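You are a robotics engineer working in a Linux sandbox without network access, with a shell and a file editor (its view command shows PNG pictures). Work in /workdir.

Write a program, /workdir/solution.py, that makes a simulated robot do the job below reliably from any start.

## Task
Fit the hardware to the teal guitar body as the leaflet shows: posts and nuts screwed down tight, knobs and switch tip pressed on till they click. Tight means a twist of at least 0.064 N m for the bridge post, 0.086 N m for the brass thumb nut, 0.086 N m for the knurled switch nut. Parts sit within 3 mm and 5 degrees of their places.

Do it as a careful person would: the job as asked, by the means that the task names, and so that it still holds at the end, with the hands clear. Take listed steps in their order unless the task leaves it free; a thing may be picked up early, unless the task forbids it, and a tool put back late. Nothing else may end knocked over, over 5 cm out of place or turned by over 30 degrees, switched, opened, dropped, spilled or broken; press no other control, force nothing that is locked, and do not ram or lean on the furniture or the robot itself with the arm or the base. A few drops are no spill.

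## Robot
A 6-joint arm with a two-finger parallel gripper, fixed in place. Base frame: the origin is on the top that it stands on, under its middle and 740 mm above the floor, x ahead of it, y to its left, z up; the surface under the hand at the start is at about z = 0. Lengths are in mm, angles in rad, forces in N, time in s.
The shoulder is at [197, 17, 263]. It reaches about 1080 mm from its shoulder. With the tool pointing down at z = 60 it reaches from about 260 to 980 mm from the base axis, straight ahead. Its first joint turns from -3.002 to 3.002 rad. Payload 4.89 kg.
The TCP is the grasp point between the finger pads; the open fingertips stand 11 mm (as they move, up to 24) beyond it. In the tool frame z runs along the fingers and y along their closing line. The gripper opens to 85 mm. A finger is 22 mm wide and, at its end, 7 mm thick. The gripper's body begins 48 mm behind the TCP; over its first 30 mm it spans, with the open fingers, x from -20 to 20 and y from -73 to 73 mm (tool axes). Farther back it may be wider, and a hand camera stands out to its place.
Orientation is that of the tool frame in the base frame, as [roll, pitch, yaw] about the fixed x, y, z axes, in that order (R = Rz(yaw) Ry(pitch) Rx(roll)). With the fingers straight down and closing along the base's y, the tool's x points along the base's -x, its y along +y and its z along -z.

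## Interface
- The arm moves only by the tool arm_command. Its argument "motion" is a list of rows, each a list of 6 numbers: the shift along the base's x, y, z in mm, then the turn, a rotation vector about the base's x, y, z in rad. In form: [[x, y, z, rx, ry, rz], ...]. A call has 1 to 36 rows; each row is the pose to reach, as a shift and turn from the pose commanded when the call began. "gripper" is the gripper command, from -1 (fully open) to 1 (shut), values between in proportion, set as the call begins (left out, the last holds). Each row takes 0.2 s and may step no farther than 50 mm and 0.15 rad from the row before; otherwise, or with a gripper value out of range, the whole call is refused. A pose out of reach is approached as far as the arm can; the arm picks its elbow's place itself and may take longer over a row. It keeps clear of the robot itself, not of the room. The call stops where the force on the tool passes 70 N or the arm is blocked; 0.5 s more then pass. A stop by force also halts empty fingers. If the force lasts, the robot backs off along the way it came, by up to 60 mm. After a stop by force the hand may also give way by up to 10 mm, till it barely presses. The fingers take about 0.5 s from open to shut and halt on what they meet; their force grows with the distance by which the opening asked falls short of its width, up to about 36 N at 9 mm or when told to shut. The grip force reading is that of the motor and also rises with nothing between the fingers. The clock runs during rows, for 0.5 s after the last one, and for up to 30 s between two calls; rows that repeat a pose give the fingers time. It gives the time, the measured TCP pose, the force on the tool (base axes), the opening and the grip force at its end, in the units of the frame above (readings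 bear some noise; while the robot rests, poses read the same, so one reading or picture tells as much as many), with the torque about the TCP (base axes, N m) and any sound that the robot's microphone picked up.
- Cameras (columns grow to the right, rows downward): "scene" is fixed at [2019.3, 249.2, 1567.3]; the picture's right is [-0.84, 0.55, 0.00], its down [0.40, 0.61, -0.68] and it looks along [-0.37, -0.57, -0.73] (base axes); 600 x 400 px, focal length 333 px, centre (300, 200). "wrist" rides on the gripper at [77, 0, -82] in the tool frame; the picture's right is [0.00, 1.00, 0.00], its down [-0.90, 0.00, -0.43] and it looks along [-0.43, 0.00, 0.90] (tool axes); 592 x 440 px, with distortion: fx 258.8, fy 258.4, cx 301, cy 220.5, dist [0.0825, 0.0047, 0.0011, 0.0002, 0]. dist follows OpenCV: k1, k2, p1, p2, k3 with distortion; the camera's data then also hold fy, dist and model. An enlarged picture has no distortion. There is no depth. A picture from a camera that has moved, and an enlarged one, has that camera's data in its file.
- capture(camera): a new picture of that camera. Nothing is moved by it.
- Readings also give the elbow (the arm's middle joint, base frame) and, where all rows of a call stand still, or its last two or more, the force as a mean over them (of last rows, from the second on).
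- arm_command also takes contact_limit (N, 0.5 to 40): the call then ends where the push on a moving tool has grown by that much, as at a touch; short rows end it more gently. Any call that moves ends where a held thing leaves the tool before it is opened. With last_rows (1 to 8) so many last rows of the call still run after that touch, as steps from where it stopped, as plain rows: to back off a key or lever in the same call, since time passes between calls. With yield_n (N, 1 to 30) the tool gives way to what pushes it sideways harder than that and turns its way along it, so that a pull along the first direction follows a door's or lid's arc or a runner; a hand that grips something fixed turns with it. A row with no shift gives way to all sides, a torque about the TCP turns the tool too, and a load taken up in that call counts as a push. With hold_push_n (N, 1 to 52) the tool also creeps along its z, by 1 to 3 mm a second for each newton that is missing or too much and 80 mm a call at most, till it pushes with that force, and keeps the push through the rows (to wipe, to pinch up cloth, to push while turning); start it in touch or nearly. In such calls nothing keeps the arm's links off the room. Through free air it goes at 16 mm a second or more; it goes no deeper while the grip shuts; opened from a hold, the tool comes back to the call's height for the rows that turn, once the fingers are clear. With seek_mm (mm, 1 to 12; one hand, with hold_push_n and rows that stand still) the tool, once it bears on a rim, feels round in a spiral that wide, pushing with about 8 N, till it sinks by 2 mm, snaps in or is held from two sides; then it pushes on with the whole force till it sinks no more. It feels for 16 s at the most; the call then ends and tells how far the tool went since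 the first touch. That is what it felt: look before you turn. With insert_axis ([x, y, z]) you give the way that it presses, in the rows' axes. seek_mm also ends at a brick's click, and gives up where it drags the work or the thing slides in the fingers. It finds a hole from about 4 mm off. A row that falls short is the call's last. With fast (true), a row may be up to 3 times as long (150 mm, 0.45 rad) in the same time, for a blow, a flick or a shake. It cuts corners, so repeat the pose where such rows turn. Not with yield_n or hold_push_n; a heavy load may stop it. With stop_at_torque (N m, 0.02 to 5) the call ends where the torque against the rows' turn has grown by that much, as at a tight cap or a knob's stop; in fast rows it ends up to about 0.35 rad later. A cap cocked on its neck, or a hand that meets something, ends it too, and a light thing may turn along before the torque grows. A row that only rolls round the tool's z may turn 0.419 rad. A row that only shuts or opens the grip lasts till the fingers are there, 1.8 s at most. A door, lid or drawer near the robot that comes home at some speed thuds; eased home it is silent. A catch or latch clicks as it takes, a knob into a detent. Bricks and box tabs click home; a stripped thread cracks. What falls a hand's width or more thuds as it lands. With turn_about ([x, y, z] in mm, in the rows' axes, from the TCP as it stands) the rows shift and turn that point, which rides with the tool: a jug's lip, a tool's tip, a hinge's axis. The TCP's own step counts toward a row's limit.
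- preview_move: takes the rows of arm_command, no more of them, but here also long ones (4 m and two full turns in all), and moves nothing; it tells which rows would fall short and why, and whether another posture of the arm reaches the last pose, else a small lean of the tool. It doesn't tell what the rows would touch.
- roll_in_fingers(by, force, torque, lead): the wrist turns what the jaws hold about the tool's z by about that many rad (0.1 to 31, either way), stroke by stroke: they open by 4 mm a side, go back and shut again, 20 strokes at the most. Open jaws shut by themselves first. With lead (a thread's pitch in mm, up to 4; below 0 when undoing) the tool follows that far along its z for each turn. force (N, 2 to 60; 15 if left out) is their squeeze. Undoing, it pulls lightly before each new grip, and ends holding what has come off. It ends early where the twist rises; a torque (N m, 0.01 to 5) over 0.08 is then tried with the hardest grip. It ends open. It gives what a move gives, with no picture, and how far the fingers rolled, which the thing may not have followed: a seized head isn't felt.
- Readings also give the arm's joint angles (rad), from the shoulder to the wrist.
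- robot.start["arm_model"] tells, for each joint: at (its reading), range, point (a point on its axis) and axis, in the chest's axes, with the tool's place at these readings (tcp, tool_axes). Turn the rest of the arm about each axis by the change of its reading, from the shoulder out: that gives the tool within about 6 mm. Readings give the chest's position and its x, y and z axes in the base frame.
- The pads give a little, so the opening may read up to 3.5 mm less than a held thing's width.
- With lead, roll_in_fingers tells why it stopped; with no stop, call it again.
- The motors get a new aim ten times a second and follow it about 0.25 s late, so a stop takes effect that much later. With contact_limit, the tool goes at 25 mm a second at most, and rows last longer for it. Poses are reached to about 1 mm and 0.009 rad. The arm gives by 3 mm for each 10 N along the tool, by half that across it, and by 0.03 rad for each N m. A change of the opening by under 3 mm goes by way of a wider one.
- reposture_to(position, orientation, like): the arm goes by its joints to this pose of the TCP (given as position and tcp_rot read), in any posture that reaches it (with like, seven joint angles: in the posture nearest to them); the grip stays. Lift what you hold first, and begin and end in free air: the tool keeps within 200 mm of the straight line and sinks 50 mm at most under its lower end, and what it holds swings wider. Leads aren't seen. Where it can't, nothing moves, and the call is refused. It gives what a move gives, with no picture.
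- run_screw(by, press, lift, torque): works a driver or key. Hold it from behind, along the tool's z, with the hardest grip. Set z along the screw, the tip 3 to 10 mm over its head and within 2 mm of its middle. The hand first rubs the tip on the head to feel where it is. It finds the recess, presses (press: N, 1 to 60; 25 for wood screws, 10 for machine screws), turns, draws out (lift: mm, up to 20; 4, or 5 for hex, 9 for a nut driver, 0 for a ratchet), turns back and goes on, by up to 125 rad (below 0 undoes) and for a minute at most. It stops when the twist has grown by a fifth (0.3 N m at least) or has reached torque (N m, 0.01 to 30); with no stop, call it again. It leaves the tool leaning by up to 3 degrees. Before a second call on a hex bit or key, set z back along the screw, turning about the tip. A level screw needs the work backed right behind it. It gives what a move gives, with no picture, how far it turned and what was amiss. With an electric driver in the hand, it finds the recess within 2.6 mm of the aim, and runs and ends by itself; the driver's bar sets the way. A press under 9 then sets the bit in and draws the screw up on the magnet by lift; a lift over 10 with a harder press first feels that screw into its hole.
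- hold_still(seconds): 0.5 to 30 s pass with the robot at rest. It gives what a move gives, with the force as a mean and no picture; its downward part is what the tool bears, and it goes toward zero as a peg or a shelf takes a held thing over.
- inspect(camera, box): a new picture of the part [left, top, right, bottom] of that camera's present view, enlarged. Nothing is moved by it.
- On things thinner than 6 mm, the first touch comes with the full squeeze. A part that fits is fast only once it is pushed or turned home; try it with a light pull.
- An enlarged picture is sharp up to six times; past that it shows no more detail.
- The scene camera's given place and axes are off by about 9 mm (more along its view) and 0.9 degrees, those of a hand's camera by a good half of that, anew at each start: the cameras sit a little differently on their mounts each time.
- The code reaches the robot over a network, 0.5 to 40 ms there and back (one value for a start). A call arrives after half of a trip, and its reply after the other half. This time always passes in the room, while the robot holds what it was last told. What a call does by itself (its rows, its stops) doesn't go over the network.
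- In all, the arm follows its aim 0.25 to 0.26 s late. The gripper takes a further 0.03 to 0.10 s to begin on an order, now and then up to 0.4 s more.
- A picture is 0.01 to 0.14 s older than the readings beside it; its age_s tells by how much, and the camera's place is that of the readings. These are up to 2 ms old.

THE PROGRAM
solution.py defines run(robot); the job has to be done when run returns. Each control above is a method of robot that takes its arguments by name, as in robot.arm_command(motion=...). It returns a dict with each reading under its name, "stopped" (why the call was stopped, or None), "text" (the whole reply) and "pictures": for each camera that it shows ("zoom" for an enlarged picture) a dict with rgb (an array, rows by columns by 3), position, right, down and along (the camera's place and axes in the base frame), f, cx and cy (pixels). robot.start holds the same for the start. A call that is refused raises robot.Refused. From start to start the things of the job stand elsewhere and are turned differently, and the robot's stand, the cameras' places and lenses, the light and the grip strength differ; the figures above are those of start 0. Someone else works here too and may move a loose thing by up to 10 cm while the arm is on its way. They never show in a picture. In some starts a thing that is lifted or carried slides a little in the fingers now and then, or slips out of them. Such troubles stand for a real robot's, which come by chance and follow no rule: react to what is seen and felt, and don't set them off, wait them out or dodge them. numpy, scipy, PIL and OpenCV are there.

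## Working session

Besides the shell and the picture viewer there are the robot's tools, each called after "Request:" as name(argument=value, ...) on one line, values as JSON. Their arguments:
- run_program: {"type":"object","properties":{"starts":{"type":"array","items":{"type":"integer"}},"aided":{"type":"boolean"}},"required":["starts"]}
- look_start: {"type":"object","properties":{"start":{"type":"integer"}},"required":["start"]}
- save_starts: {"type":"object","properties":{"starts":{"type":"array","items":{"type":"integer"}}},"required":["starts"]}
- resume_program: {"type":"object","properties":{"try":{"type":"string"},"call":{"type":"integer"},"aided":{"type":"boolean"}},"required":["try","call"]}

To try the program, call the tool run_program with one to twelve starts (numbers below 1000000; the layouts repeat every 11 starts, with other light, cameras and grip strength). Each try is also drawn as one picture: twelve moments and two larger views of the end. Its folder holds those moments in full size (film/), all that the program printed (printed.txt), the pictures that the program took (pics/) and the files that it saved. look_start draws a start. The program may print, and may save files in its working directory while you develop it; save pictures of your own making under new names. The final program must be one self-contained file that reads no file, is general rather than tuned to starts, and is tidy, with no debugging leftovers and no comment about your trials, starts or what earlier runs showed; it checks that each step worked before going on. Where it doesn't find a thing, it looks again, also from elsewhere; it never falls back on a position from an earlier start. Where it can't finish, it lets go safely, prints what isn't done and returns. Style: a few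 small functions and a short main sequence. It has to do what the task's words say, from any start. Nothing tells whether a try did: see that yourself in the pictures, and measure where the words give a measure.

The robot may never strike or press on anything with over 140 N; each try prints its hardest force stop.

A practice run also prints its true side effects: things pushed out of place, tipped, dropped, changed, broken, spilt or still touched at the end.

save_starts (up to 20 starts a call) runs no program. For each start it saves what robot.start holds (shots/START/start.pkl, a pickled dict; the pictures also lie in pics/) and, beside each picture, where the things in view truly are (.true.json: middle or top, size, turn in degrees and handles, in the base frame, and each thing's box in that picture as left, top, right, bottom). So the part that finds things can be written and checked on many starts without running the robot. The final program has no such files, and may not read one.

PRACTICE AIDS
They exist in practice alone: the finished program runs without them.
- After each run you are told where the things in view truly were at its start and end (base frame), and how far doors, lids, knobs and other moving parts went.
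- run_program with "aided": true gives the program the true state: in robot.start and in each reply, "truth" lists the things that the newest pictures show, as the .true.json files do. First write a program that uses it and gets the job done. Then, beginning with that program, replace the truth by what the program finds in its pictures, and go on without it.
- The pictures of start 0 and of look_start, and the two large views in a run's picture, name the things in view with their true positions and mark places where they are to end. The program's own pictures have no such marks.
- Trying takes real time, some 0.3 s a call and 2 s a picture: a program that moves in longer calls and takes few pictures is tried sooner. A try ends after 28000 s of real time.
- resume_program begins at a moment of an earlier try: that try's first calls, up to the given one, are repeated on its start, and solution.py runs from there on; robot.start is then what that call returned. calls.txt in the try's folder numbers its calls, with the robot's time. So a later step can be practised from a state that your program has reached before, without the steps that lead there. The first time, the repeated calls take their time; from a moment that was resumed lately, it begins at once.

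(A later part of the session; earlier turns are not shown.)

```bash
cd /workdir && ls && wc -l src/* && cat src/a_shapes.py
```

```text
build.py
cal0.pkl
cal0.py
cal1.pkl
cal1.py
cl.py
cl2.py
d8.py
det.pkl
det.py
det2.py
det3.py
devlib.py
dv.sh
e1.py
e2.py
e3.py
e30.py
e31.py
fb.py
hook.py
ih.py
ik.py
lf.py
lg.py
m2.py
m3.py
m4.py
m5.py
meas.py
mkset.py
mont.py
ms.py
ms2.py
ms3.py
o1.txt
o2.txt
ortho.py
ov.py
ov2.py
pairs.pkl
ped.py
pics
plotlay.py
pp.sh
rad.py
runs
sec.py
set021.pkl
shots
show.py
slips.py
solution.py
src
src_v020
src_v021
start0
sv.py
sv021.pkl
sv2.py
tb.py
tr.py
truth.pkl
v
vt.py
vw.py
  270 src/a_shapes.py
  192 src/b_vision.py
  211 src/c_arm.py
   74 src/d_body.py
  114 src/e_bench.py
   95 src/f_pick.py
  191 src/g_place.py
 1147 total
"""Fit the hardware to the teal guitar body, in the order of the leaflet.

Every thing is known by its edges. The hand camera is calibrated on the body, the loose parts are
looked for around it, and each part is measured before it is gripped, in the fingers and on its seat.
Lengths are in mm, angles in rad, poses are 4 x 4 matrices. The hand's frame has its origin at the TCP,
z up along the fingers, y along their closing line and the camera on its -x side.
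"""
from collections import Counter
from dataclasses import dataclass
from itertools import product
from operator import attrgetter

import cv2
import numpy as np
from numpy.linalg import inv, norm
from scipy.ndimage import maximum_filter1d
from scipy.optimize import least_squares
from scipy.spatial.transform import Rotation

X, Y, Z, ROLL, PITCH, YAW = range(6)
FLAT = (X, Y, YAW)


class Trouble(Exception):
    """A step did not work."""


# ---------------------------------------------------------------- geometry

def frame(at=(0, 0, 0), yaw=0.0, tilt=0.0, roll=0.0):
    pose = np.eye(4)
    pose[:3, :3] = Rotation.from_euler("ZYX", [yaw, tilt, roll]).as_matrix()
    pose[:3, 3] = at
    return pose


def nudge(change):
    """The pose of a shift and a rotation vector."""
    pose = frame(change[:3])
    pose[:3, :3] = Rotation.from_rotvec(change[3:]).as_matrix()
    return pose


def change_of(pose):
    return np.r_[pose[:3, 3], Rotation.from_matrix(pose[:3, :3]).as_rotvec()]


def carry(pose, points):
    return np.asarray(points) @ pose[:3, :3].T + pose[:3, 3]


def raised(pose, by):
    return frame((0, 0, by)) @ pose


def shifted(pose, change):
    """A pose after a shift and turn along level axes that have its place and heading."""
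    level = frame(pose[:3, 3], yaw_of(pose))
    return level @ nudge(change) @ inv(level) @ pose


def yaw_of(pose):
    return np.arctan2(-pose[0, 1], pose[1, 1])


def tilt_of(pose):
    return np.arctan2(-pose[2, 0], pose[2, 2])


def wrap(angle, period=2 * np.pi):
    return (angle + period / 2) % period - period / 2


# ---------------------------------------------------------------- the things

# An edge point is a row: place, outward normal, and when it shows. A RIM always shows, a FOOT
# where its wall faces the camera, and SKIN where the line of sight grazes it.
RIM, FOOT, SKIN = range(3)


def trace(corners, z, shows=RIM):
    """Edge points spread evenly along a closed level polygon that runs anticlockwise."""
    corners = np.vstack([corners, corners[:1]])
    run = np.r_[0, np.cumsum(norm(np.diff(corners, axis=0), axis=1))]
    count = int(np.clip(run[-1], 24, 300))
    steps = (np.arange(count) + 0.5) * run[-1] / count
    xy = np.c_[np.interp(steps, run, corners[:, 0]), np.interp(steps, run, corners[:, 1])]
    ahead = np.roll(xy, -1, axis=0) - np.roll(xy, 1, axis=0)
    normal = ahead[:, ::-1] * (1, -1) / norm(ahead, axis=1, keepdims=True)
    return np.c_[xy, np.full(count, z), normal, np.zeros(count), np.full(count, shows)]


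def slab(half_x, half_y, corner, z, at=(0, 0), shows=RIM):
    turn = (np.arange(96) + 0.5) * np.pi / 48
    way = np.c_[np.cos(turn), np.sin(turn)]
    return trace(way * corner + np.sign(way) * (half_x - corner, half_y - corner) + at, z, shows)


def circle(radius, z, at=(0, 0), shows=RIM):
    return slab(radius, radius, radius, z, at, shows)


def wall(radius, bottom, top):
    """The skin of an upright cylinder."""
    turn, z = (a.ravel() for a in np.meshgrid(np.radians(np.arange(0, 360, 4)), np.arange(bottom + 0.5, top)))
    way = np.c_[np.cos(turn), np.sin(turn)]
    return np.c_[radius * way, z, way, np.zeros(len(z)), np.full(len(z), SKIN)]


def dome(radius, z):
    """The skin of a half ball that stands at height z."""
    rise, turn = (np.arange(1200) + 0.5) / 1200, np.arange(1200) * np.pi * (3 - np.sqrt(5))
    ball = np.c_[np.sqrt(1 - rise ** 2)[:, None] * np.c_[np.cos(turn), np.sin(turn)], rise]
    return np.c_[ball * radius + (0, 0, z), ball, np.full(1200, SKIN)]


def poles(rows):
    return [circle(2.35, 22, (x, y)) for x in range(-25, 26, 10) for y in rows]


@dataclass(eq=False)
class Kind:
    """A kind of thing. Its frame stands in the middle of its underside, x along its length."""
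    name: str
    size: tuple             # length, width, height
    face: float             # height of the face by which it is recognised
    edges: np.ndarray
    paint: np.ndarray       # points that have its hue
    hue: str = "plain"
    grip: float = 0.0       # height of the fingertips when they hold it
    rest: float = 0.0       # height at which it waits on its holder
    drums: tuple = ()       # the cylinders that it is made of, the widest first: radius, bottom, top
    topples: tuple = ()     # the angles from upright at which it can come to lie

    def __post_init__(self):
        self.round = self.size[0] == self.size[1]
        self.free = (X, Y) if self.round else FLAT
        bold = np.vstack([loop for loop in self.edges if self.round or len(loop) > 24])
        bold = bold[(bold[:, 6] == RIM) & (abs(bold[:, 2] - self.face) < 2.5)]
        self.sketch = bold if len(bold) else circle(self.size[0] / 2, self.face)
        self.edges, self.paint = np.vstack(self.edges), self.paint[:, :3]
        self.outline = np.vstack([self.edges[self.edges[:, 6] != FOOT]] + [wall(*drum) for drum in self.drums]
                                 + [circle(radius - 0.2, z) for radius, *ends in self.drums for z in ends])
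        length, width, height = self.size
        rim = slab(length / 2, width / 2, width / 2 if self.round else 1, 0)[::2, :3]
        self.hull = np.vstack([rim, rim + (0, 0, height)])


POST = Kind("bridge post", (18, 18, 30), 18, [circle(8.4, 18), circle(1.1, 30), circle(8.9, 12.3, shows=FOOT)],
            circle(5.5, 18), grip=13.7, rest=4, drums=((9, 12, 18), (4, 0, 12), (2, 18, 30)), topples=(1.17, 1.57, 2.1))
THUMB_NUT = Kind("brass thumb nut", (16, 16, 10), 10, [circle(7.3, 10), circle(3.75, 10), circle(7.9, 0.5, shows=FOOT)],
                 circle(5.5, 10), "brass", grip=4, rest=16, drums=((8, 0, 10),), topples=(1.57,))
TAILPIECE = Kind("tailpiece", (101, 19, 12), 11.5,
                 [slab(49.8, 8.8, 8.8, 11.2), circle(3.43, 12, (-41, 0)), circle(3.43, 12, (41, 0))],
                 slab(30, 4, 1, 12), grip=2.5)
BRIDGE = Kind("saddle bridge", (88, 13, 12.5), 9.3,
              [slab(43.3, 6.3, 6.3, 9.2), circle(2.42, 9.4, (-37, 0)), circle(2.42, 9.4, (37, 0))],
              slab(41, 5, 5, 9.3), grip=2)
JACK_CUP = Kind("jack cup", (29, 29, 25.4), 25, [circle(3.25, 24.2), circle(9, 24.2), circle(9.95, 25.4),
                                                 circle(13.45, 25.4), circle(14.4, 24.4, shows=FOOT)],
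                circle(6, 24), grip=15.5, drums=((14.5, 20, 25.4), (10.7, 0, 20)), topples=(1.38,))
DISC = Kind("switch disc", (33, 33, 2), 2, [circle(16.4, 2), circle(6.45, 2)], circle(11, 2), grip=-6, rest=20)
SWITCH_NUT = Kind("switch nut", (20, 20, 8), 8, [circle(9.3, 8), circle(6.75, 8), circle(9.9, 0.4, shows=FOOT)],
                  circle(8, 8), grip=3.2, rest=12, drums=((10, 0, 8),), topples=(1.57,))
TIP = Kind("switch tip", (9, 9, 17), 12.5, [dome(4.5, 12.5), wall(4.5, 0, 12.5), circle(4.3, 0.3, shows=FOOT)],
           circle(2, 14), "orange", grip=4, rest=12, drums=((4.5, 0, 12.5),), topples=(1.57,))
KNOB = Kind("control knob", (24, 24, 16), 16, [circle(7.85, 16.1), circle(11.75, 0.4, shows=FOOT)],
            circle(9.3, 14), grip=4, drums=((12, 0, 16),), topples=(1.57, 3.14))
SILVER_PICKUP = Kind("silver pickup", (70, 38, 22), 21.5, [slab(34.4, 18.4, 2.5, 21)] + poles((-9.4, 9.4)),
                     slab(30, 14.5, 1, 21.5), grip=11.5)
BLACK_PICKUP = Kind("black pickup", (70, 38, 22), 21.5, [slab(34.7, 18.8, 2.9, 20.1)] + poles((-9.4, 9.4)),
                    slab(30, 14.5, 1, 21.5), grip=11.5)
SLIM_PICKUP = Kind("slim white pickup", (70, 18, 22), 21.5, [slab(34.65, 8.7, 7.9, 21.5)] + poles((0,)),
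                   slab(28, 5, 1, 21.5), grip=11.5)
WIDE_RING = Kind("wide pickup ring", (88, 46, 7), 7, [slab(43.6, 22.9, 2.9, 7), slab(35.6, 19.6, 3.1, 7)]
                 + [circle(1.3, 7, at) for at in product((-40, 40), (-17, 17))], slab(38, 21.2, 1, 7), grip=1.5)
SLIM_RING = Kind("slim pickup ring", (88, 26, 7), 7, [slab(43.6, 12.95, 2.9, 7), slab(35.6, 9.65, 6.1, 7)]
                 + [circle(1.3, 7, (x, 0)) for x in (-40, 40)], slab(38, 11.2, 1, 7), grip=1.5)
POST_HOLDER = Kind("post holder", (176, 48, 16), 16, [slab(87.5, 23.5, 4, 15.7)], slab(80, 18, 2, 16), "wood")
SWITCH_HOLDER = Kind("switch parts holder", (140, 48, 12), 12, [slab(69.5, 23.5, 4, 11.7)], slab(64, 20, 2, 12), "wood")
HOLDER_OF = {POST: POST_HOLDER, THUMB_NUT: POST_HOLDER, DISC: SWITCH_HOLDER, SWITCH_NUT: SWITCH_HOLDER, TIP: SWITCH_HOLDER}

# The body's frame stands on the table under the middle of the two bushings, x toward the neck.
TOP = 42.0
BUSHINGS = [(0, 37), (0, -37)]
STUDS = [(-46, 41), (-46, -41)]
POTS = [(-86, -104), (-34, -118), (18, -106), (65, -82)]
JACK, SWITCH = (-114, -52), (186, 80)
CAVITIES = [(50, 0), (105, 0), (160, 0)]
OUTLINE = np.array([
    (-130, -118), (-114, -134), (-104, -140), (-82, -151), (-57, -156), (-22, -156), (2, -152), (32, -140),
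    (80, -113), (106, -104), (120, -104), (136, -106), (186, -124), (199, -125), (212, -122), (224, -113),
    (230, -101), (231, -93), (225, -62), (228, -52), (231, -46), (241, -36), (254, -29), (254, 35), (253, 54),
    (248, 74), (243, 87), (234, 100), (218, 113), (197, 120), (176, 120), (124, 105), (102, 104), (80, 109),
    (16, 140), (-24, 151), (-55, 151), (-74, 148), (-94, 140), (-109, 130), (-116, 124), (-126, 110), (-130, 98),
    (-132, 78), (-126, 46), (-124, 23), (-132, 2), (-151, -35), (-154, -47), (-154, -73), (-144, -99)], np.float32)
MARKS = {
    **{at: np.vstack([circle(6.4, 44, at), circle(4.26, 44, at)]) for at in BUSHINGS},
    **{at: np.vstack([circle(6.38, 45.9, at), circle(2, 64, at)]) for at in STUDS},
    **{at: np.vstack([circle(7.3, 42.55, at), circle(2, 56.2, at)]) for at in POTS},
    JACK: circle(11.2, TOP, JACK),
    SWITCH: np.vstack([circle(5, 52, SWITCH), circle(1.1, 68.7, SWITCH), circle(6, 51, SWITCH, FOOT)]),
    CAVITIES[0]: slab(19.55, 35.55, 3.2, TOP, CAVITIES[0]),
    CAVITIES[1]: slab(9.55, 35.55, 6.2, TOP, CAVITIES[1]),
    CAVITIES[2]: slab(19.55, 35.55, 3.2, TOP, CAVITIES[2]),
}
BODY = Kind("guitar body", (410, 309, TOP), TOP, [trace(OUTLINE, TOP)] + [MARKS[at][::2] for at in CAVITIES + [JACK]],
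            trace(0.85 * OUTLINE, TOP), "teal")
LEAFLET = Kind("leaflet", (420, 297, 2), 0, [slab(210, 148.5, 1, 0)], slab(205, 143.5, 1, 0))
LEAN = nudge(np.array([0, 0, 0, 1.1, 0, 0])) @ frame((0, 148.5, 0))    # the leaflet, from the middle of its lower edge


@dataclass(eq=False)
class Thing:
    kind: Kind
    pose: np.ndarray
    merit: float = 0.0

    @property
    def middle(self):
        return carry(self.pose, (0, 0, self.kind.size[2] / 2))

    @property
    def top(self):
        return carry(self.pose, self.kind.hull)[:, 2].max()

    @property
    def upright(self):
        return self.pose[2, 2] > 0.8

    def turned(self, yaw):
        about = frame(self.middle)
        return Thing(self.kind, about @ frame(yaw=yaw) @ inv(about) @ self.pose)

    def beside(self, points):
        """How far each of the points is from its sides."""
        local, (length, width, _) = carry(inv(self.pose), points)[:, :2], self.kind.size
        if self.kind is BODY:
            return np.array([max(-cv2.pointPolygonTest(OUTLINE, tuple(point), True), 0) for point in local])
        if self.kind.round:
            return np.maximum(norm(local, axis=1) - width / 2, 0)
        return norm(np.maximum(abs(local) - (length / 2, width / 2), 0), axis=1)

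    def gaps(self, points):
        """How far each of the points is from it."""
        return np.hypot(self.beside(points), np.maximum(carry(inv(self.pose), points)[:, 2] - self.kind.size[2], 0))

    def overlaps(self, other):
        return any(a.beside(carry(b.pose, b.kind.paint)).min() == 0 for a, b in ((self, other), (other, self)))

    def shows_in(self, shot):
        return shot.covers(shot.pixels(carry(self.pose, self.kind.paint))).all()


merit = attrgetter("merit")


def lying(kind, point, pitch=0.0):
    """A thing that lies on a point of a level floor, toppled by the pitch."""
    pose = frame(tilt=-pitch) @ frame((0, 0, -kind.size[2] / 2))
    lowest = carry(pose, kind.outline[:, :3] if pitch else kind.hull)[:, 2].min()
    return Thing(kind, raised(frame(point) @ pose, -lowest))


def peg(at, width, top):
    return Thing(Kind("peg", (width, width, top), top, [circle(width / 2, top)], circle(width / 2, top)), frame((*at, 0)))


PEGS = [*(peg(at, 13, 44) for at in BUSHINGS), *(peg(at, 5, 64) for at in STUDS), *(peg(at, 5, 56.2) for at in POTS),
        peg(SWITCH, 12, 52), peg(SWITCH, 3, 68.7)]
```

```bash
cd /workdir && cat src/b_vision.py src/c_arm.py
```

```text
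# ---------------------------------------------------------------- seeing

class Shot:
    """A picture without distortion, and the pose of the camera that took it."""

    def __init__(self, picture, pose):
        self.rgb = cv2.GaussianBlur(picture["rgb"].astype(np.float32), (0, 0), 0.7)
        self.f, self.centre = picture["f"], np.array([picture["cx"], picture["cy"]])
        self.pose = pose
        self.clear = np.pad(np.ones(np.array(self.rgb.shape[:2]) - 8, np.uint8), 4)
        some = self.rgb[::4, ::4].reshape(-1, 3)
        pale = some[(np.ptp(some, axis=1) < 0.25 * some.max(axis=1)) & (some.max(axis=1) > 40)]
        self.grey = np.median(pale, axis=0) if len(pale) > 100 else np.full(3, 128.0)

    def pixels(self, points):
        seen = (points - self.pose[:3, 3]) @ self.pose[:3, :3]
        return seen[..., :2] / np.maximum(seen[..., 2:], 1.0) * self.f + self.centre

    def hide(self, points):
        """Leave out what lies behind a convex thing."""
        cv2.fillConvexPoly(self.clear, cv2.convexHull(self.pixels(points).clip(-9999, 9999).astype(np.int32)), 0)

    def covers(self, pixels):
        column, row = np.moveaxis(np.clip(pixels, 0, np.array(self.clear.shape[::-1]) - 1).astype(int), -1, 0)
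        return self.clear[row, column] > 0

    def sample(self, pixels):
        return cv2.remap(self.rgb, pixels.astype(np.float32), None, cv2.INTER_CUBIC, borderMode=cv2.BORDER_REPLICATE)


def unhidden(thing, shot):
    """The edges by which a thing is known. Of a toppled one, those that it does not hide itself."""
    kind = thing.kind
    if thing.upright:
        return kind.edges
    sight = carry(inv(thing.pose), shot.pose[:3, 3]) - (0, 0, kind.size[2] / 2)
    sight /= norm(sight)
    edges = kind.outline[(kind.outline[:, 6] != SKIN) | (abs(kind.outline[:, 3:6] @ sight) < 0.2)]
    probes = edges[:, None, :3] + np.outer((0.7, 1.5, 3, 6, 12), sight)
    out, z = norm(probes[..., :2], axis=2), probes[..., 2]
    return edges[~np.any([(out < radius - 0.5) & (z > bottom) & (z < top - 0.2) for radius, bottom, top in kind.drums], axis=(0, 2))]


def showing(edges, pose, shot):
    """The edge points that the camera can see, and the direction of the edge at each."""
    sight = carry(inv(pose), shot.pose[:3, 3]) - edges[:, :3]
    sight /= norm(sight, axis=1, keepdims=True)
    facing, shows = (sight * edges[:, 3:6]).sum(axis=1), edges[:, 6]
    along = np.cross(edges[:, 3:6], np.where(shows[:, None] == SKIN, sight, (0, 0, 1)))
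    grazed = abs(facing) < np.where(edges[:, 5] == 0, np.radians(2) * norm(sight[:, :2], axis=1), 0.03)
    keep = (shows == RIM) | (shows == FOOT) & (facing > 0.05) | (shows == SKIN) & grazed
    return edges[keep, :3], along[keep]


def edge_gaps(shot, points, along, window):
    """For each point: its normal in the picture, and how far along it, in pixels, the nearest strong edge
    lies (NaN for none). Also the pixels to a mm."""
    at = shot.pixels(points)
    normal = (shot.pixels(points + 0.01 * along) - at)[:, ::-1] * (1, -1)
    normal /= norm(normal, axis=1, keepdims=True) + 1e-12
    scale = shot.f / np.median((points - shot.pose[:3, 3]) @ shot.pose[:3, 2])
    reach = max(window * scale, 1.5)
    steps = np.arange(-np.ceil(reach) - 1, np.ceil(reach) + 1.1, 0.5)
    sideways = normal[:, None, ::-1] * (1, -1)
    line = at[:, None] + steps[:, None] * normal[:, None]
    profile = sum(shot.sample(line + k * sideways) for k in (-1, 0, 1)) / 3
    slope, steps = norm(profile[:, 2:] - profile[:, :-2], axis=2), steps[1:-1]
    before, peak, after = slope[:, :-2], slope[:, 1:-1], slope[:, 2:]
    weight = peak * (peak >= before) * (peak > after) * np.exp(-0.5 * (steps[1:-1] / reach) ** 2)
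    top = np.arange(len(at)), weight.argmax(axis=1)
    bend = np.minimum(before[top] - 2 * peak[top] + after[top], -1e-6)
    gap = steps[1:-1][top[1]] + 0.25 * (before[top] - after[top]) / bend
    return normal, np.where((weight[top] > 2.5) & shot.covers(at), gap, np.nan), scale


def misfit(shot, edges, pose, axes, reach):
    """How far the edges of the picture lie from those of the pose, in pixels, how that changes along each
    of the level axes, and what gap is too large to trust."""
    points, along = showing(edges, pose, shot)
    normal, gap, scale = edge_gaps(shot, carry(pose, points), along @ pose[:3, :3].T, reach)
    good = np.isfinite(gap)
    here, *there = (shot.pixels(carry(shifted(pose, 0.01 * axis), points[good])) for axis in (np.zeros(6), *axes))
    slopes = ((there - here) * normal[good]).sum(axis=2).T / 0.01
    return gap[good], slopes, np.full(good.sum(), max(0.3 * reach * scale, 0.5))


def fit_views(views, pose, free, window, trust):
    """Move the pose along its free axes till, in each view (a picture and the edges to expect in it), the edges
    lie on those of the picture, which may be up to `window` mm off. Where the pictures leave it open, the pose
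    stays within about `trust` mm of the guess. Returns the pose and the share of the edges that is borne out."""
    axes, moved = np.diag([1, 1, 1, 0.03, 0.03, 0.03])[list(free)], np.zeros(len(free))
    for reach in [*np.geomspace(window, 0.3, 6), 0.3, 0.3]:
        gap, slopes, doubt = map(np.concatenate, zip(*(misfit(*view, pose, axes, reach) for view in views)))
        if len(gap) < 8:
            return pose, 0.0
        step, hold = np.zeros(len(free)), (2 / trust) ** 2
        for _ in range(6):
            weight = 1 / (1 + ((gap - slopes @ step) / doubt) ** 2)
            step = np.linalg.solve(slopes.T * weight @ slopes + hold * np.eye(len(free)),
                                   slopes.T @ (weight * gap) - hold * moved)
        pose, moved = shifted(pose, step @ axes), moved + step
    return pose, min(support(*view, pose) for view in views)


def fit(shot, edges, pose, free=FLAT, window=1.5, trust=3.0):
    return fit_views([(shot, edges)], pose, free, window, trust)


def best(fits):
    return max(fits, key=lambda found: found[1])


def support(shot, edges, pose):
    """The share of the edges in view that the picture bears out. Ends count as much as sides."""
    points, along = showing(edges, pose, shot)
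    points, is_end = carry(pose, points), abs(along[:, 1]) > abs(along[:, 0])
    _, gap, scale = edge_gaps(shot, points, along @ pose[:3, :3].T, 0.8)
    inside, met = shot.covers(shot.pixels(points)), abs(gap) < max(0.25 * scale, 0.8)
    return np.mean([met[group].sum() / max(inside[group].sum(), min(0.4 * group.sum(), 50), 1) for group in (is_end, ~is_end)])


def grain(image):
    """The direction of the edges in an image, with the angle doubled and the strength capped."""
    across, down = cv2.Sobel(image, -1, 1, 0, scale=1 / 8), cv2.Sobel(image, -1, 0, 1, scale=1 / 8)
    xx, yy, xy = ((a * b).sum(axis=2) for a, b in ((across, across), (down, down), (across, down)))
    return cv2.GaussianBlur(np.dstack([xx - yy, 2 * xy]) / (xx + yy + 30)[..., None], (0, 0), 0.8)


def shadow(thing, shot, height):
    """The bold edges of a thing as the camera sees them on a level: their places and directions."""
    points, along = showing(thing.kind.sketch if thing.upright else unhidden(thing, shot), thing.pose, shot)
    eye = shot.pose[:3, 3]
    rays = carry(thing.pose, np.array([points, points + 0.1 * along])) - eye
    here, ahead = eye[:2] + rays[..., :2] * (height - eye[2]) / rays[..., 2:]
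    return here, np.arctan2(*(ahead - here).T[::-1])


def search(shot, guesses, reach, step, count=1):
    """The best rough places of a thing that lies like one of the guesses, but up to `reach` mm off."""
    middle = carry(guesses[0].pose, (0, 0, guesses[0].kind.face)) if guesses[0].upright else guesses[0].middle
    shadows = [shadow(guess, shot, middle[2]) for guess in guesses]
    radius = int(max(abs(places - middle[:2]).max() for places, _ in shadows) / step) + 2
    line = np.arange(-int(reach / step) - radius, int(reach / step) + radius + 1) * step
    pixels = shot.pixels(middle + np.dstack([*np.meshgrid(line, line), np.zeros((len(line), len(line)))]))
    picture = grain(shot.sample(pixels)) * shot.covers(pixels)[..., None].astype(np.float32)
    scores = []
    for places, angles in shadows:
        column, row = np.round((places - middle[:2]) / step).astype(int).T + radius
        stencil = np.zeros((2 * radius + 1, 2 * radius + 1, 2), np.float32)
        np.add.at(stencil, (row, column), -np.c_[np.cos(2 * angles), np.sin(2 * angles)] / len(angles))
        scores.append(cv2.matchTemplate(picture, stencil, cv2.TM_CCORR))
    score, which = np.max(scores, axis=0), np.argmax(scores, axis=0)
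    found = []
    for _ in range(count):
        row, column = np.unravel_index(score.argmax(), score.shape)
        guess, shift = guesses[which[row, column]], frame((line[column + radius], line[row + radius], 0))
        found.append(Thing(guess.kind, shift @ guess.pose, float(score[row, column])))
        cv2.circle(score, (int(column), int(row)), int(0.6 * guess.kind.size[1] / step), -1, -1)
    return found


def locate(shot, guess, reach, turn=10):
    """A thing as it shows in a close picture, up to `reach` mm and `turn` degrees from the guess.
    Its merit is over 1 where it is truly there."""
    kind, aimless = guess.kind, guess.kind.round and abs(guess.pose[2, 2]) > 0.9
    yaws = [0] if aimless else np.radians(np.arange(-turn, turn + 1, 5 if kind.round else 2))
    rough = search(shot, [guess.turned(yaw) for yaw in yaws], reach, 0.3 if kind.round else 0.7)[0]
    pose, share = best(fit(shot, unhidden(rough, shot), rough.pose, (X, Y) if aimless else FLAT, window) for window in (0.7, 1.5))
    return Thing(kind, pose, rough.merit + share)


def colours(shot, pose, points):
    """The colours at points of a thing, as shares of the picture's grey."""
    return shot.sample(shot.pixels(carry(pose, points))[None])[0].clip(1) / shot.grey


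def hues(rgb):
    red, green, blue = rgb.T
    return np.select([red < 0.75 * green, red > 1.7 * green, green > 1.75 * blue, red > 1.5 * blue],
                     ["teal", "orange", "brass", "wood"], "plain")


def painted(shot, kind, pose):
    """The share of a thing at this pose that has the kind's hue. A black pickup's poles outshine its face."""
    paint = colours(shot, pose, kind.paint)
    if kind in (SILVER_PICKUP, BLACK_PICKUP):
        shine = colours(shot, pose, [pole[:, :3].mean(axis=0) for pole in poles((-9.4, 9.4))])
        if (np.median(shine) > 1.15 * np.median(paint)) != (kind is BLACK_PICKUP):
            return 0.0
    return np.mean(hues(paint) == kind.hue)


# ---------------------------------------------------------------- moving

TOOL = np.diag([-1.0, 1.0, -1.0, 1.0])      # the tool's axes in the hand's frame
CRUISE = 150.0                              # a height of the TCP at which the hand clears everything


def finger_reach(width):
    """How far the fingertips stand beyond the TCP at an opening."""
    return np.sqrt(57.15 ** 2 - (width / 2 - 6) ** 2) - 32.85


def finger_hulls(width):
    """Points on the outside of each finger and of each finger's links, at an opening."""
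    finger = [(0, 0), (3.5, 0), (7, 0), (7, 8), (13, 9), (13, 20), (13, 33), (0, 38)]
    links = [(0, 38), (13, 33), (36, 40), (45, 65), (0, 65)]
    return [np.array([(x, side * (width / 2 + out), z - finger_reach(width))
                      for x in np.linspace(-half, half, 5) for out, z in profile])
            for side in (-1, 1) for profile, half in ((finger, 11), (links, 19))]


def hand_hull(width):
    """Points on the outside of the fingers, the palm and the camera."""
    palm = [circle(38, z)[::16, :3] for z in (78, 100, 130)]
    return np.vstack(finger_hulls(width) + palm + [list(product((-95, -60), (-30, 0, 30), (66, 100)))])


class Arm:
    """The robot in terms of hand poses.

    Its joints move in notches of most of a mm. So `aim`, the pose that it is told to hold, is averaged over
    the readings after short moves, while `pose` is where the hand is."""

    def __init__(self, robot):
        self.robot, self.leaflet = robot, None
        self.load, self.clicked = 0.0, False    # the width of what it holds, and whether that has clicked home
        self.note(robot.start)
        self.lens = robot.start["pictures"]["wrist"]
        camera = frame(self.lens["position"])
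        camera[:3, :3] = Rotation.from_matrix(np.c_[self.lens["right"], self.lens["down"], self.lens["along"]]).as_matrix()
        self.mount = inv(self.pose) @ camera
        self.axis = np.array(robot.start["arm_model"]["point"][0][:2]) + robot.start["chest position"][:2]

    def note(self, reply):
        self.pose = frame(reply["position"])
        self.pose[:3, :3] = Rotation.from_euler("xyz", reply["tcp_rot"]).as_matrix() @ TOOL[:3, :3]
        self.aim, self.readings = self.pose, 1
        self.width, self.stopped, self.text = reply["grip_width"], reply.get("stopped"), reply["text"]
        self.push = reply.get("mean force", reply["ft_force"])[2]
        self.clicked = (self.clicked or "snap" in self.text) and "heard: pop" not in self.text
        self.reply = reply  # dev

    def command(self, poses, **options):
        short, readings = norm(poses[-1][:3, 3] - self.aim[:3, 3]) < 20, self.readings
        self.note(self.robot.arm_command(motion=self.rows(poses), **options))
        miss = change_of(inv(poses[-1]) @ self.pose)
        if short and not self.stopped and norm(miss[:3]) < 2.5:
            self.readings = min(readings + 1, 4)
            self.aim = poses[-1] @ nudge(miss / self.readings)
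        if self.width < self.load - 4:
            self.load = 0.0
            raise Trouble("it slipped out of the fingers")

    def rows(self, poses):
        """The poses as shifts and turns from the aim. A turn goes on past half a circle."""
        rows, last = [], np.zeros(3)
        for pose in poses:
            turn = Rotation.from_matrix(pose[:3, :3] @ self.aim[:3, :3].T).as_rotvec()
            if norm(turn - last) > np.pi:
                turn *= 1 - 2 * np.pi / norm(turn)
            rows.append(np.r_[pose[:3, 3] - self.aim[:3, 3], turn].tolist())
            last = turn
        return rows

    def bearing(self, point):
        return np.arctan2(point[1] - self.axis[1], point[0] - self.axis[0])

    def posture(self, pose):
        """The angle of the last joint at a pose, and points along the arm from the wrist to the shoulder."""
        centre, shoulder = carry(pose, (0, 0, 242)), np.r_[self.axis, 263]
        turn = self.bearing(centre) - np.arcsin(134 / max(norm(centre[:2] - self.axis), 134))
        out, side, up = frame(yaw=turn)[:3, :3].T
        back = np.cross(pose[:3, 2], side)
        wrist = centre + 100 * back / norm(back)
        span = wrist - 134 * side - shoulder
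        rise = np.arctan2(span[2], span @ out) + np.arccos(min((425 ** 2 - 392 ** 2 + span @ span) / (850 * norm(span)), 1))
        elbow = shoulder + 425 * (np.cos(rise) * out + np.sin(rise) * up)
        corners = np.array([centre, wrist, wrist - 140 * side, elbow, elbow + 138 * side, shoulder + 138 * side])
        return np.arctan2(-back @ pose[:3, 1], -back @ pose[:3, 0]), np.linspace(corners[:-1], corners[1:], 12).reshape(-1, 3)

    def clearance(self, pose):
        """How far the arm stays from what lies on the table, and arm and hand from the leaflet, at a pose."""
        links = self.posture(pose)[1]
        spare = [links[:, 2].min() - 130]
        if self.leaflet:
            hand = carry(pose, [(0, 0, 30), (0, 0, 90), (-60, 0, 90), (0, 0, 140), (0, 0, 190)])
            spare += [*(self.leaflet.gaps(hand) - (25, 50, 50, 50, 50)), self.leaflet.gaps(links).min() - 58]
        return min(spare)

    def polar(self, pose):
        """Bearing, radius, height, yaw from the bearing (as the last joint has to turn), tilt and roll."""
        bearing, last_joint = self.bearing(pose[:3, 3]), self.posture(pose)[0]
        yaw, tilt, roll = Rotation.from_matrix(pose[:3, :3]).as_euler("ZYX")
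        return np.array([bearing, norm(pose[:2, 3] - self.axis), pose[2, 3], wrap(yaw - bearing + last_joint) - last_joint,
                         tilt, roll])

    def path(self, poses, step=40.0):
        """Poses in short steps through the given ones, swinging round the robot's axis."""
        between, start = [], self.polar(self.aim)
        for pose in poses:
            change = self.polar(pose) - start
            way = np.hypot(change[0] * max(start[1], start[1] + change[1]), norm(change[1:3]))
            count = int(max(way / step, norm([change[0] + change[3], *change[4:]]) / 0.12)) + 1
            for share in np.arange(1, count) / count:
                bearing, radius, z, yaw, tilt, roll = start + share * change
                at = self.axis + radius * np.array([np.cos(bearing), np.sin(bearing)])
                between.append(frame((*at, z), bearing + yaw, tilt, roll))
            between.append(pose)
            start = start + change
        return between

    def outward(self, pose, by):
        return frame(by * frame(yaw=self.bearing(pose[:3, 3]))[:3, 0]) @ pose

    def reaches(self, poses):
        steps = self.path(poses)
        if min(map(self.clearance, steps)) < min(0, self.clearance(self.aim)) - 2 or abs(self.posture(steps[-1])[0]) > 2.95:
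            return False
        chosen = [steps[k] for k in np.unique(np.linspace(0, len(steps) - 1, 35).astype(int))[:-1]] + steps[-2:]
        try:
            return "short" not in self.robot.preview_move(motion=self.rows(chosen))["text"]
        except self.robot.Refused:
            return False

    def travel(self, goal, then=None, lower=None):
        """Go to a pose over everything that lies between, straight or wide of the robot, but only if the arm could
        go on from there to the pose `then`. `lower` brings the way down. Returns whether it went."""
        height = max(CRUISE, min(self.aim[2, 3], goal[2, 3]))
        ends = [raised(pose, max(height - pose[2, 3], 0)) for pose in (self.aim, goal)]
        wide = [self.outward(pose, 330 - self.polar(pose)[1]) for pose in ends if self.polar(pose)[1] < 320]
        beyond = [] if then is None else [raised(self.outward(then, -3), by) for by in (0, 15)]
        ways = [ends] + [[ends[0], *wide, ends[1]]] * bool(wide)
        for way in [lower(way) for way in ways if lower] + [way + [goal] for way in ways]:
            if self.reaches(way + beyond):
                self.move(*way)
                return True
        return False

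    def move(self, *poses, step=40.0):
        """Go through free air and come to rest."""
        steps = self.path(poses, step)
        while steps:
            some, steps = steps[:22], steps[22:]
            self.command(some + some[-1:] * 3)
            if self.stopped or "out of reach" in self.text:
                raise Trouble(f"a move ended early ({self.stopped or 'out of reach'})")

    def settle(self, goal, stops):
        """Come down to a pose with so many stops on the last mm, which average out the notches."""
        for k in reversed(range(stops)):
            self.move(raised(goal, 1.7 * k))

    def sink(self, goal, force, step):
        """Go down to a pose in steps of this length, or till the push has grown by the force.
        Returns how far above the pose the hand has ended."""
        steps = self.path([goal], max(step, norm(self.aim[:3, 3] - goal[:3, 3]) / 30))
        self.command(steps + [goal] * 2, contact_limit=force)
        return self.pose[2, 3] - goal[2, 3]

    def creep(self, goal, within):
        """Edge toward a nearby pose till the hand is that close to it."""
        for _ in range(4):
            if norm(self.pose[:3, 3] - goal[:3, 3]) > within and self.push < 3:
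                self.move(goal)

    def feel(self, force):
        """Feel round for the way down, then push with the force."""
        self.command([self.aim] * 4, hold_push_n=force, seek_mm=3, insert_axis=[0, 0, -1])

    def lift(self, by, step=10.0):
        self.move(raised(self.aim, by), step=step)

    def grip(self, width):
        """Set the fingers to an opening. Any push is taken off first."""
        if width and self.push > 4:
            self.lift(0.25 * self.push)
        aim, readings, self.load = self.aim, self.readings, 0.0
        self.command([aim] * 4, gripper=1 - 2 * min(width, 85) / 85)
        self.aim, self.readings = aim, readings

    def shoot(self, point, span):
        """An enlarged picture, `span` mm wide, about a point."""
        camera, lens = self.pose @ self.mount, self.lens
        seen = carry(inv(camera), point)
        ray = seen[:2] / seen[2]
        middle = np.array([lens["cx"], lens["cy"]]) + lens["f"] * ray * (1 + lens.get("dist", [0])[0] * ray @ ray)
        size = np.array(lens["rgb"].shape[1::-1], float)
        half = size / 2 * np.clip(span * lens["f"] / seen[2] / size[0], 1 / 6, 0.98)
        middle = np.clip(middle, half, size - half)
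        box = np.r_[middle - half, middle + half].tolist()
        shot = Shot(self.robot.inspect(camera="wrist", box=box)["pictures"]["zoom"], camera)
        for points in finger_hulls(self.width):
            shot.hide(carry(self.pose, points))
        return shot

    def look(self, point, distance, span, turn=0.0, tilts=(0.2, 0.5, -0.1, 0.8, -0.35)):
        """A picture of a point from as nearly above as the arm allows; None where it is out of reach."""
        for tilt in tilts:
            pose = frame(point, self.bearing(point) + turn, tilt) @ frame(distance * np.array([-0.2, 0, 0.98]))
            if self.travel(pose @ frame(-self.mount[:3, 3])):
                return self.shoot(point, span)
        return None
```

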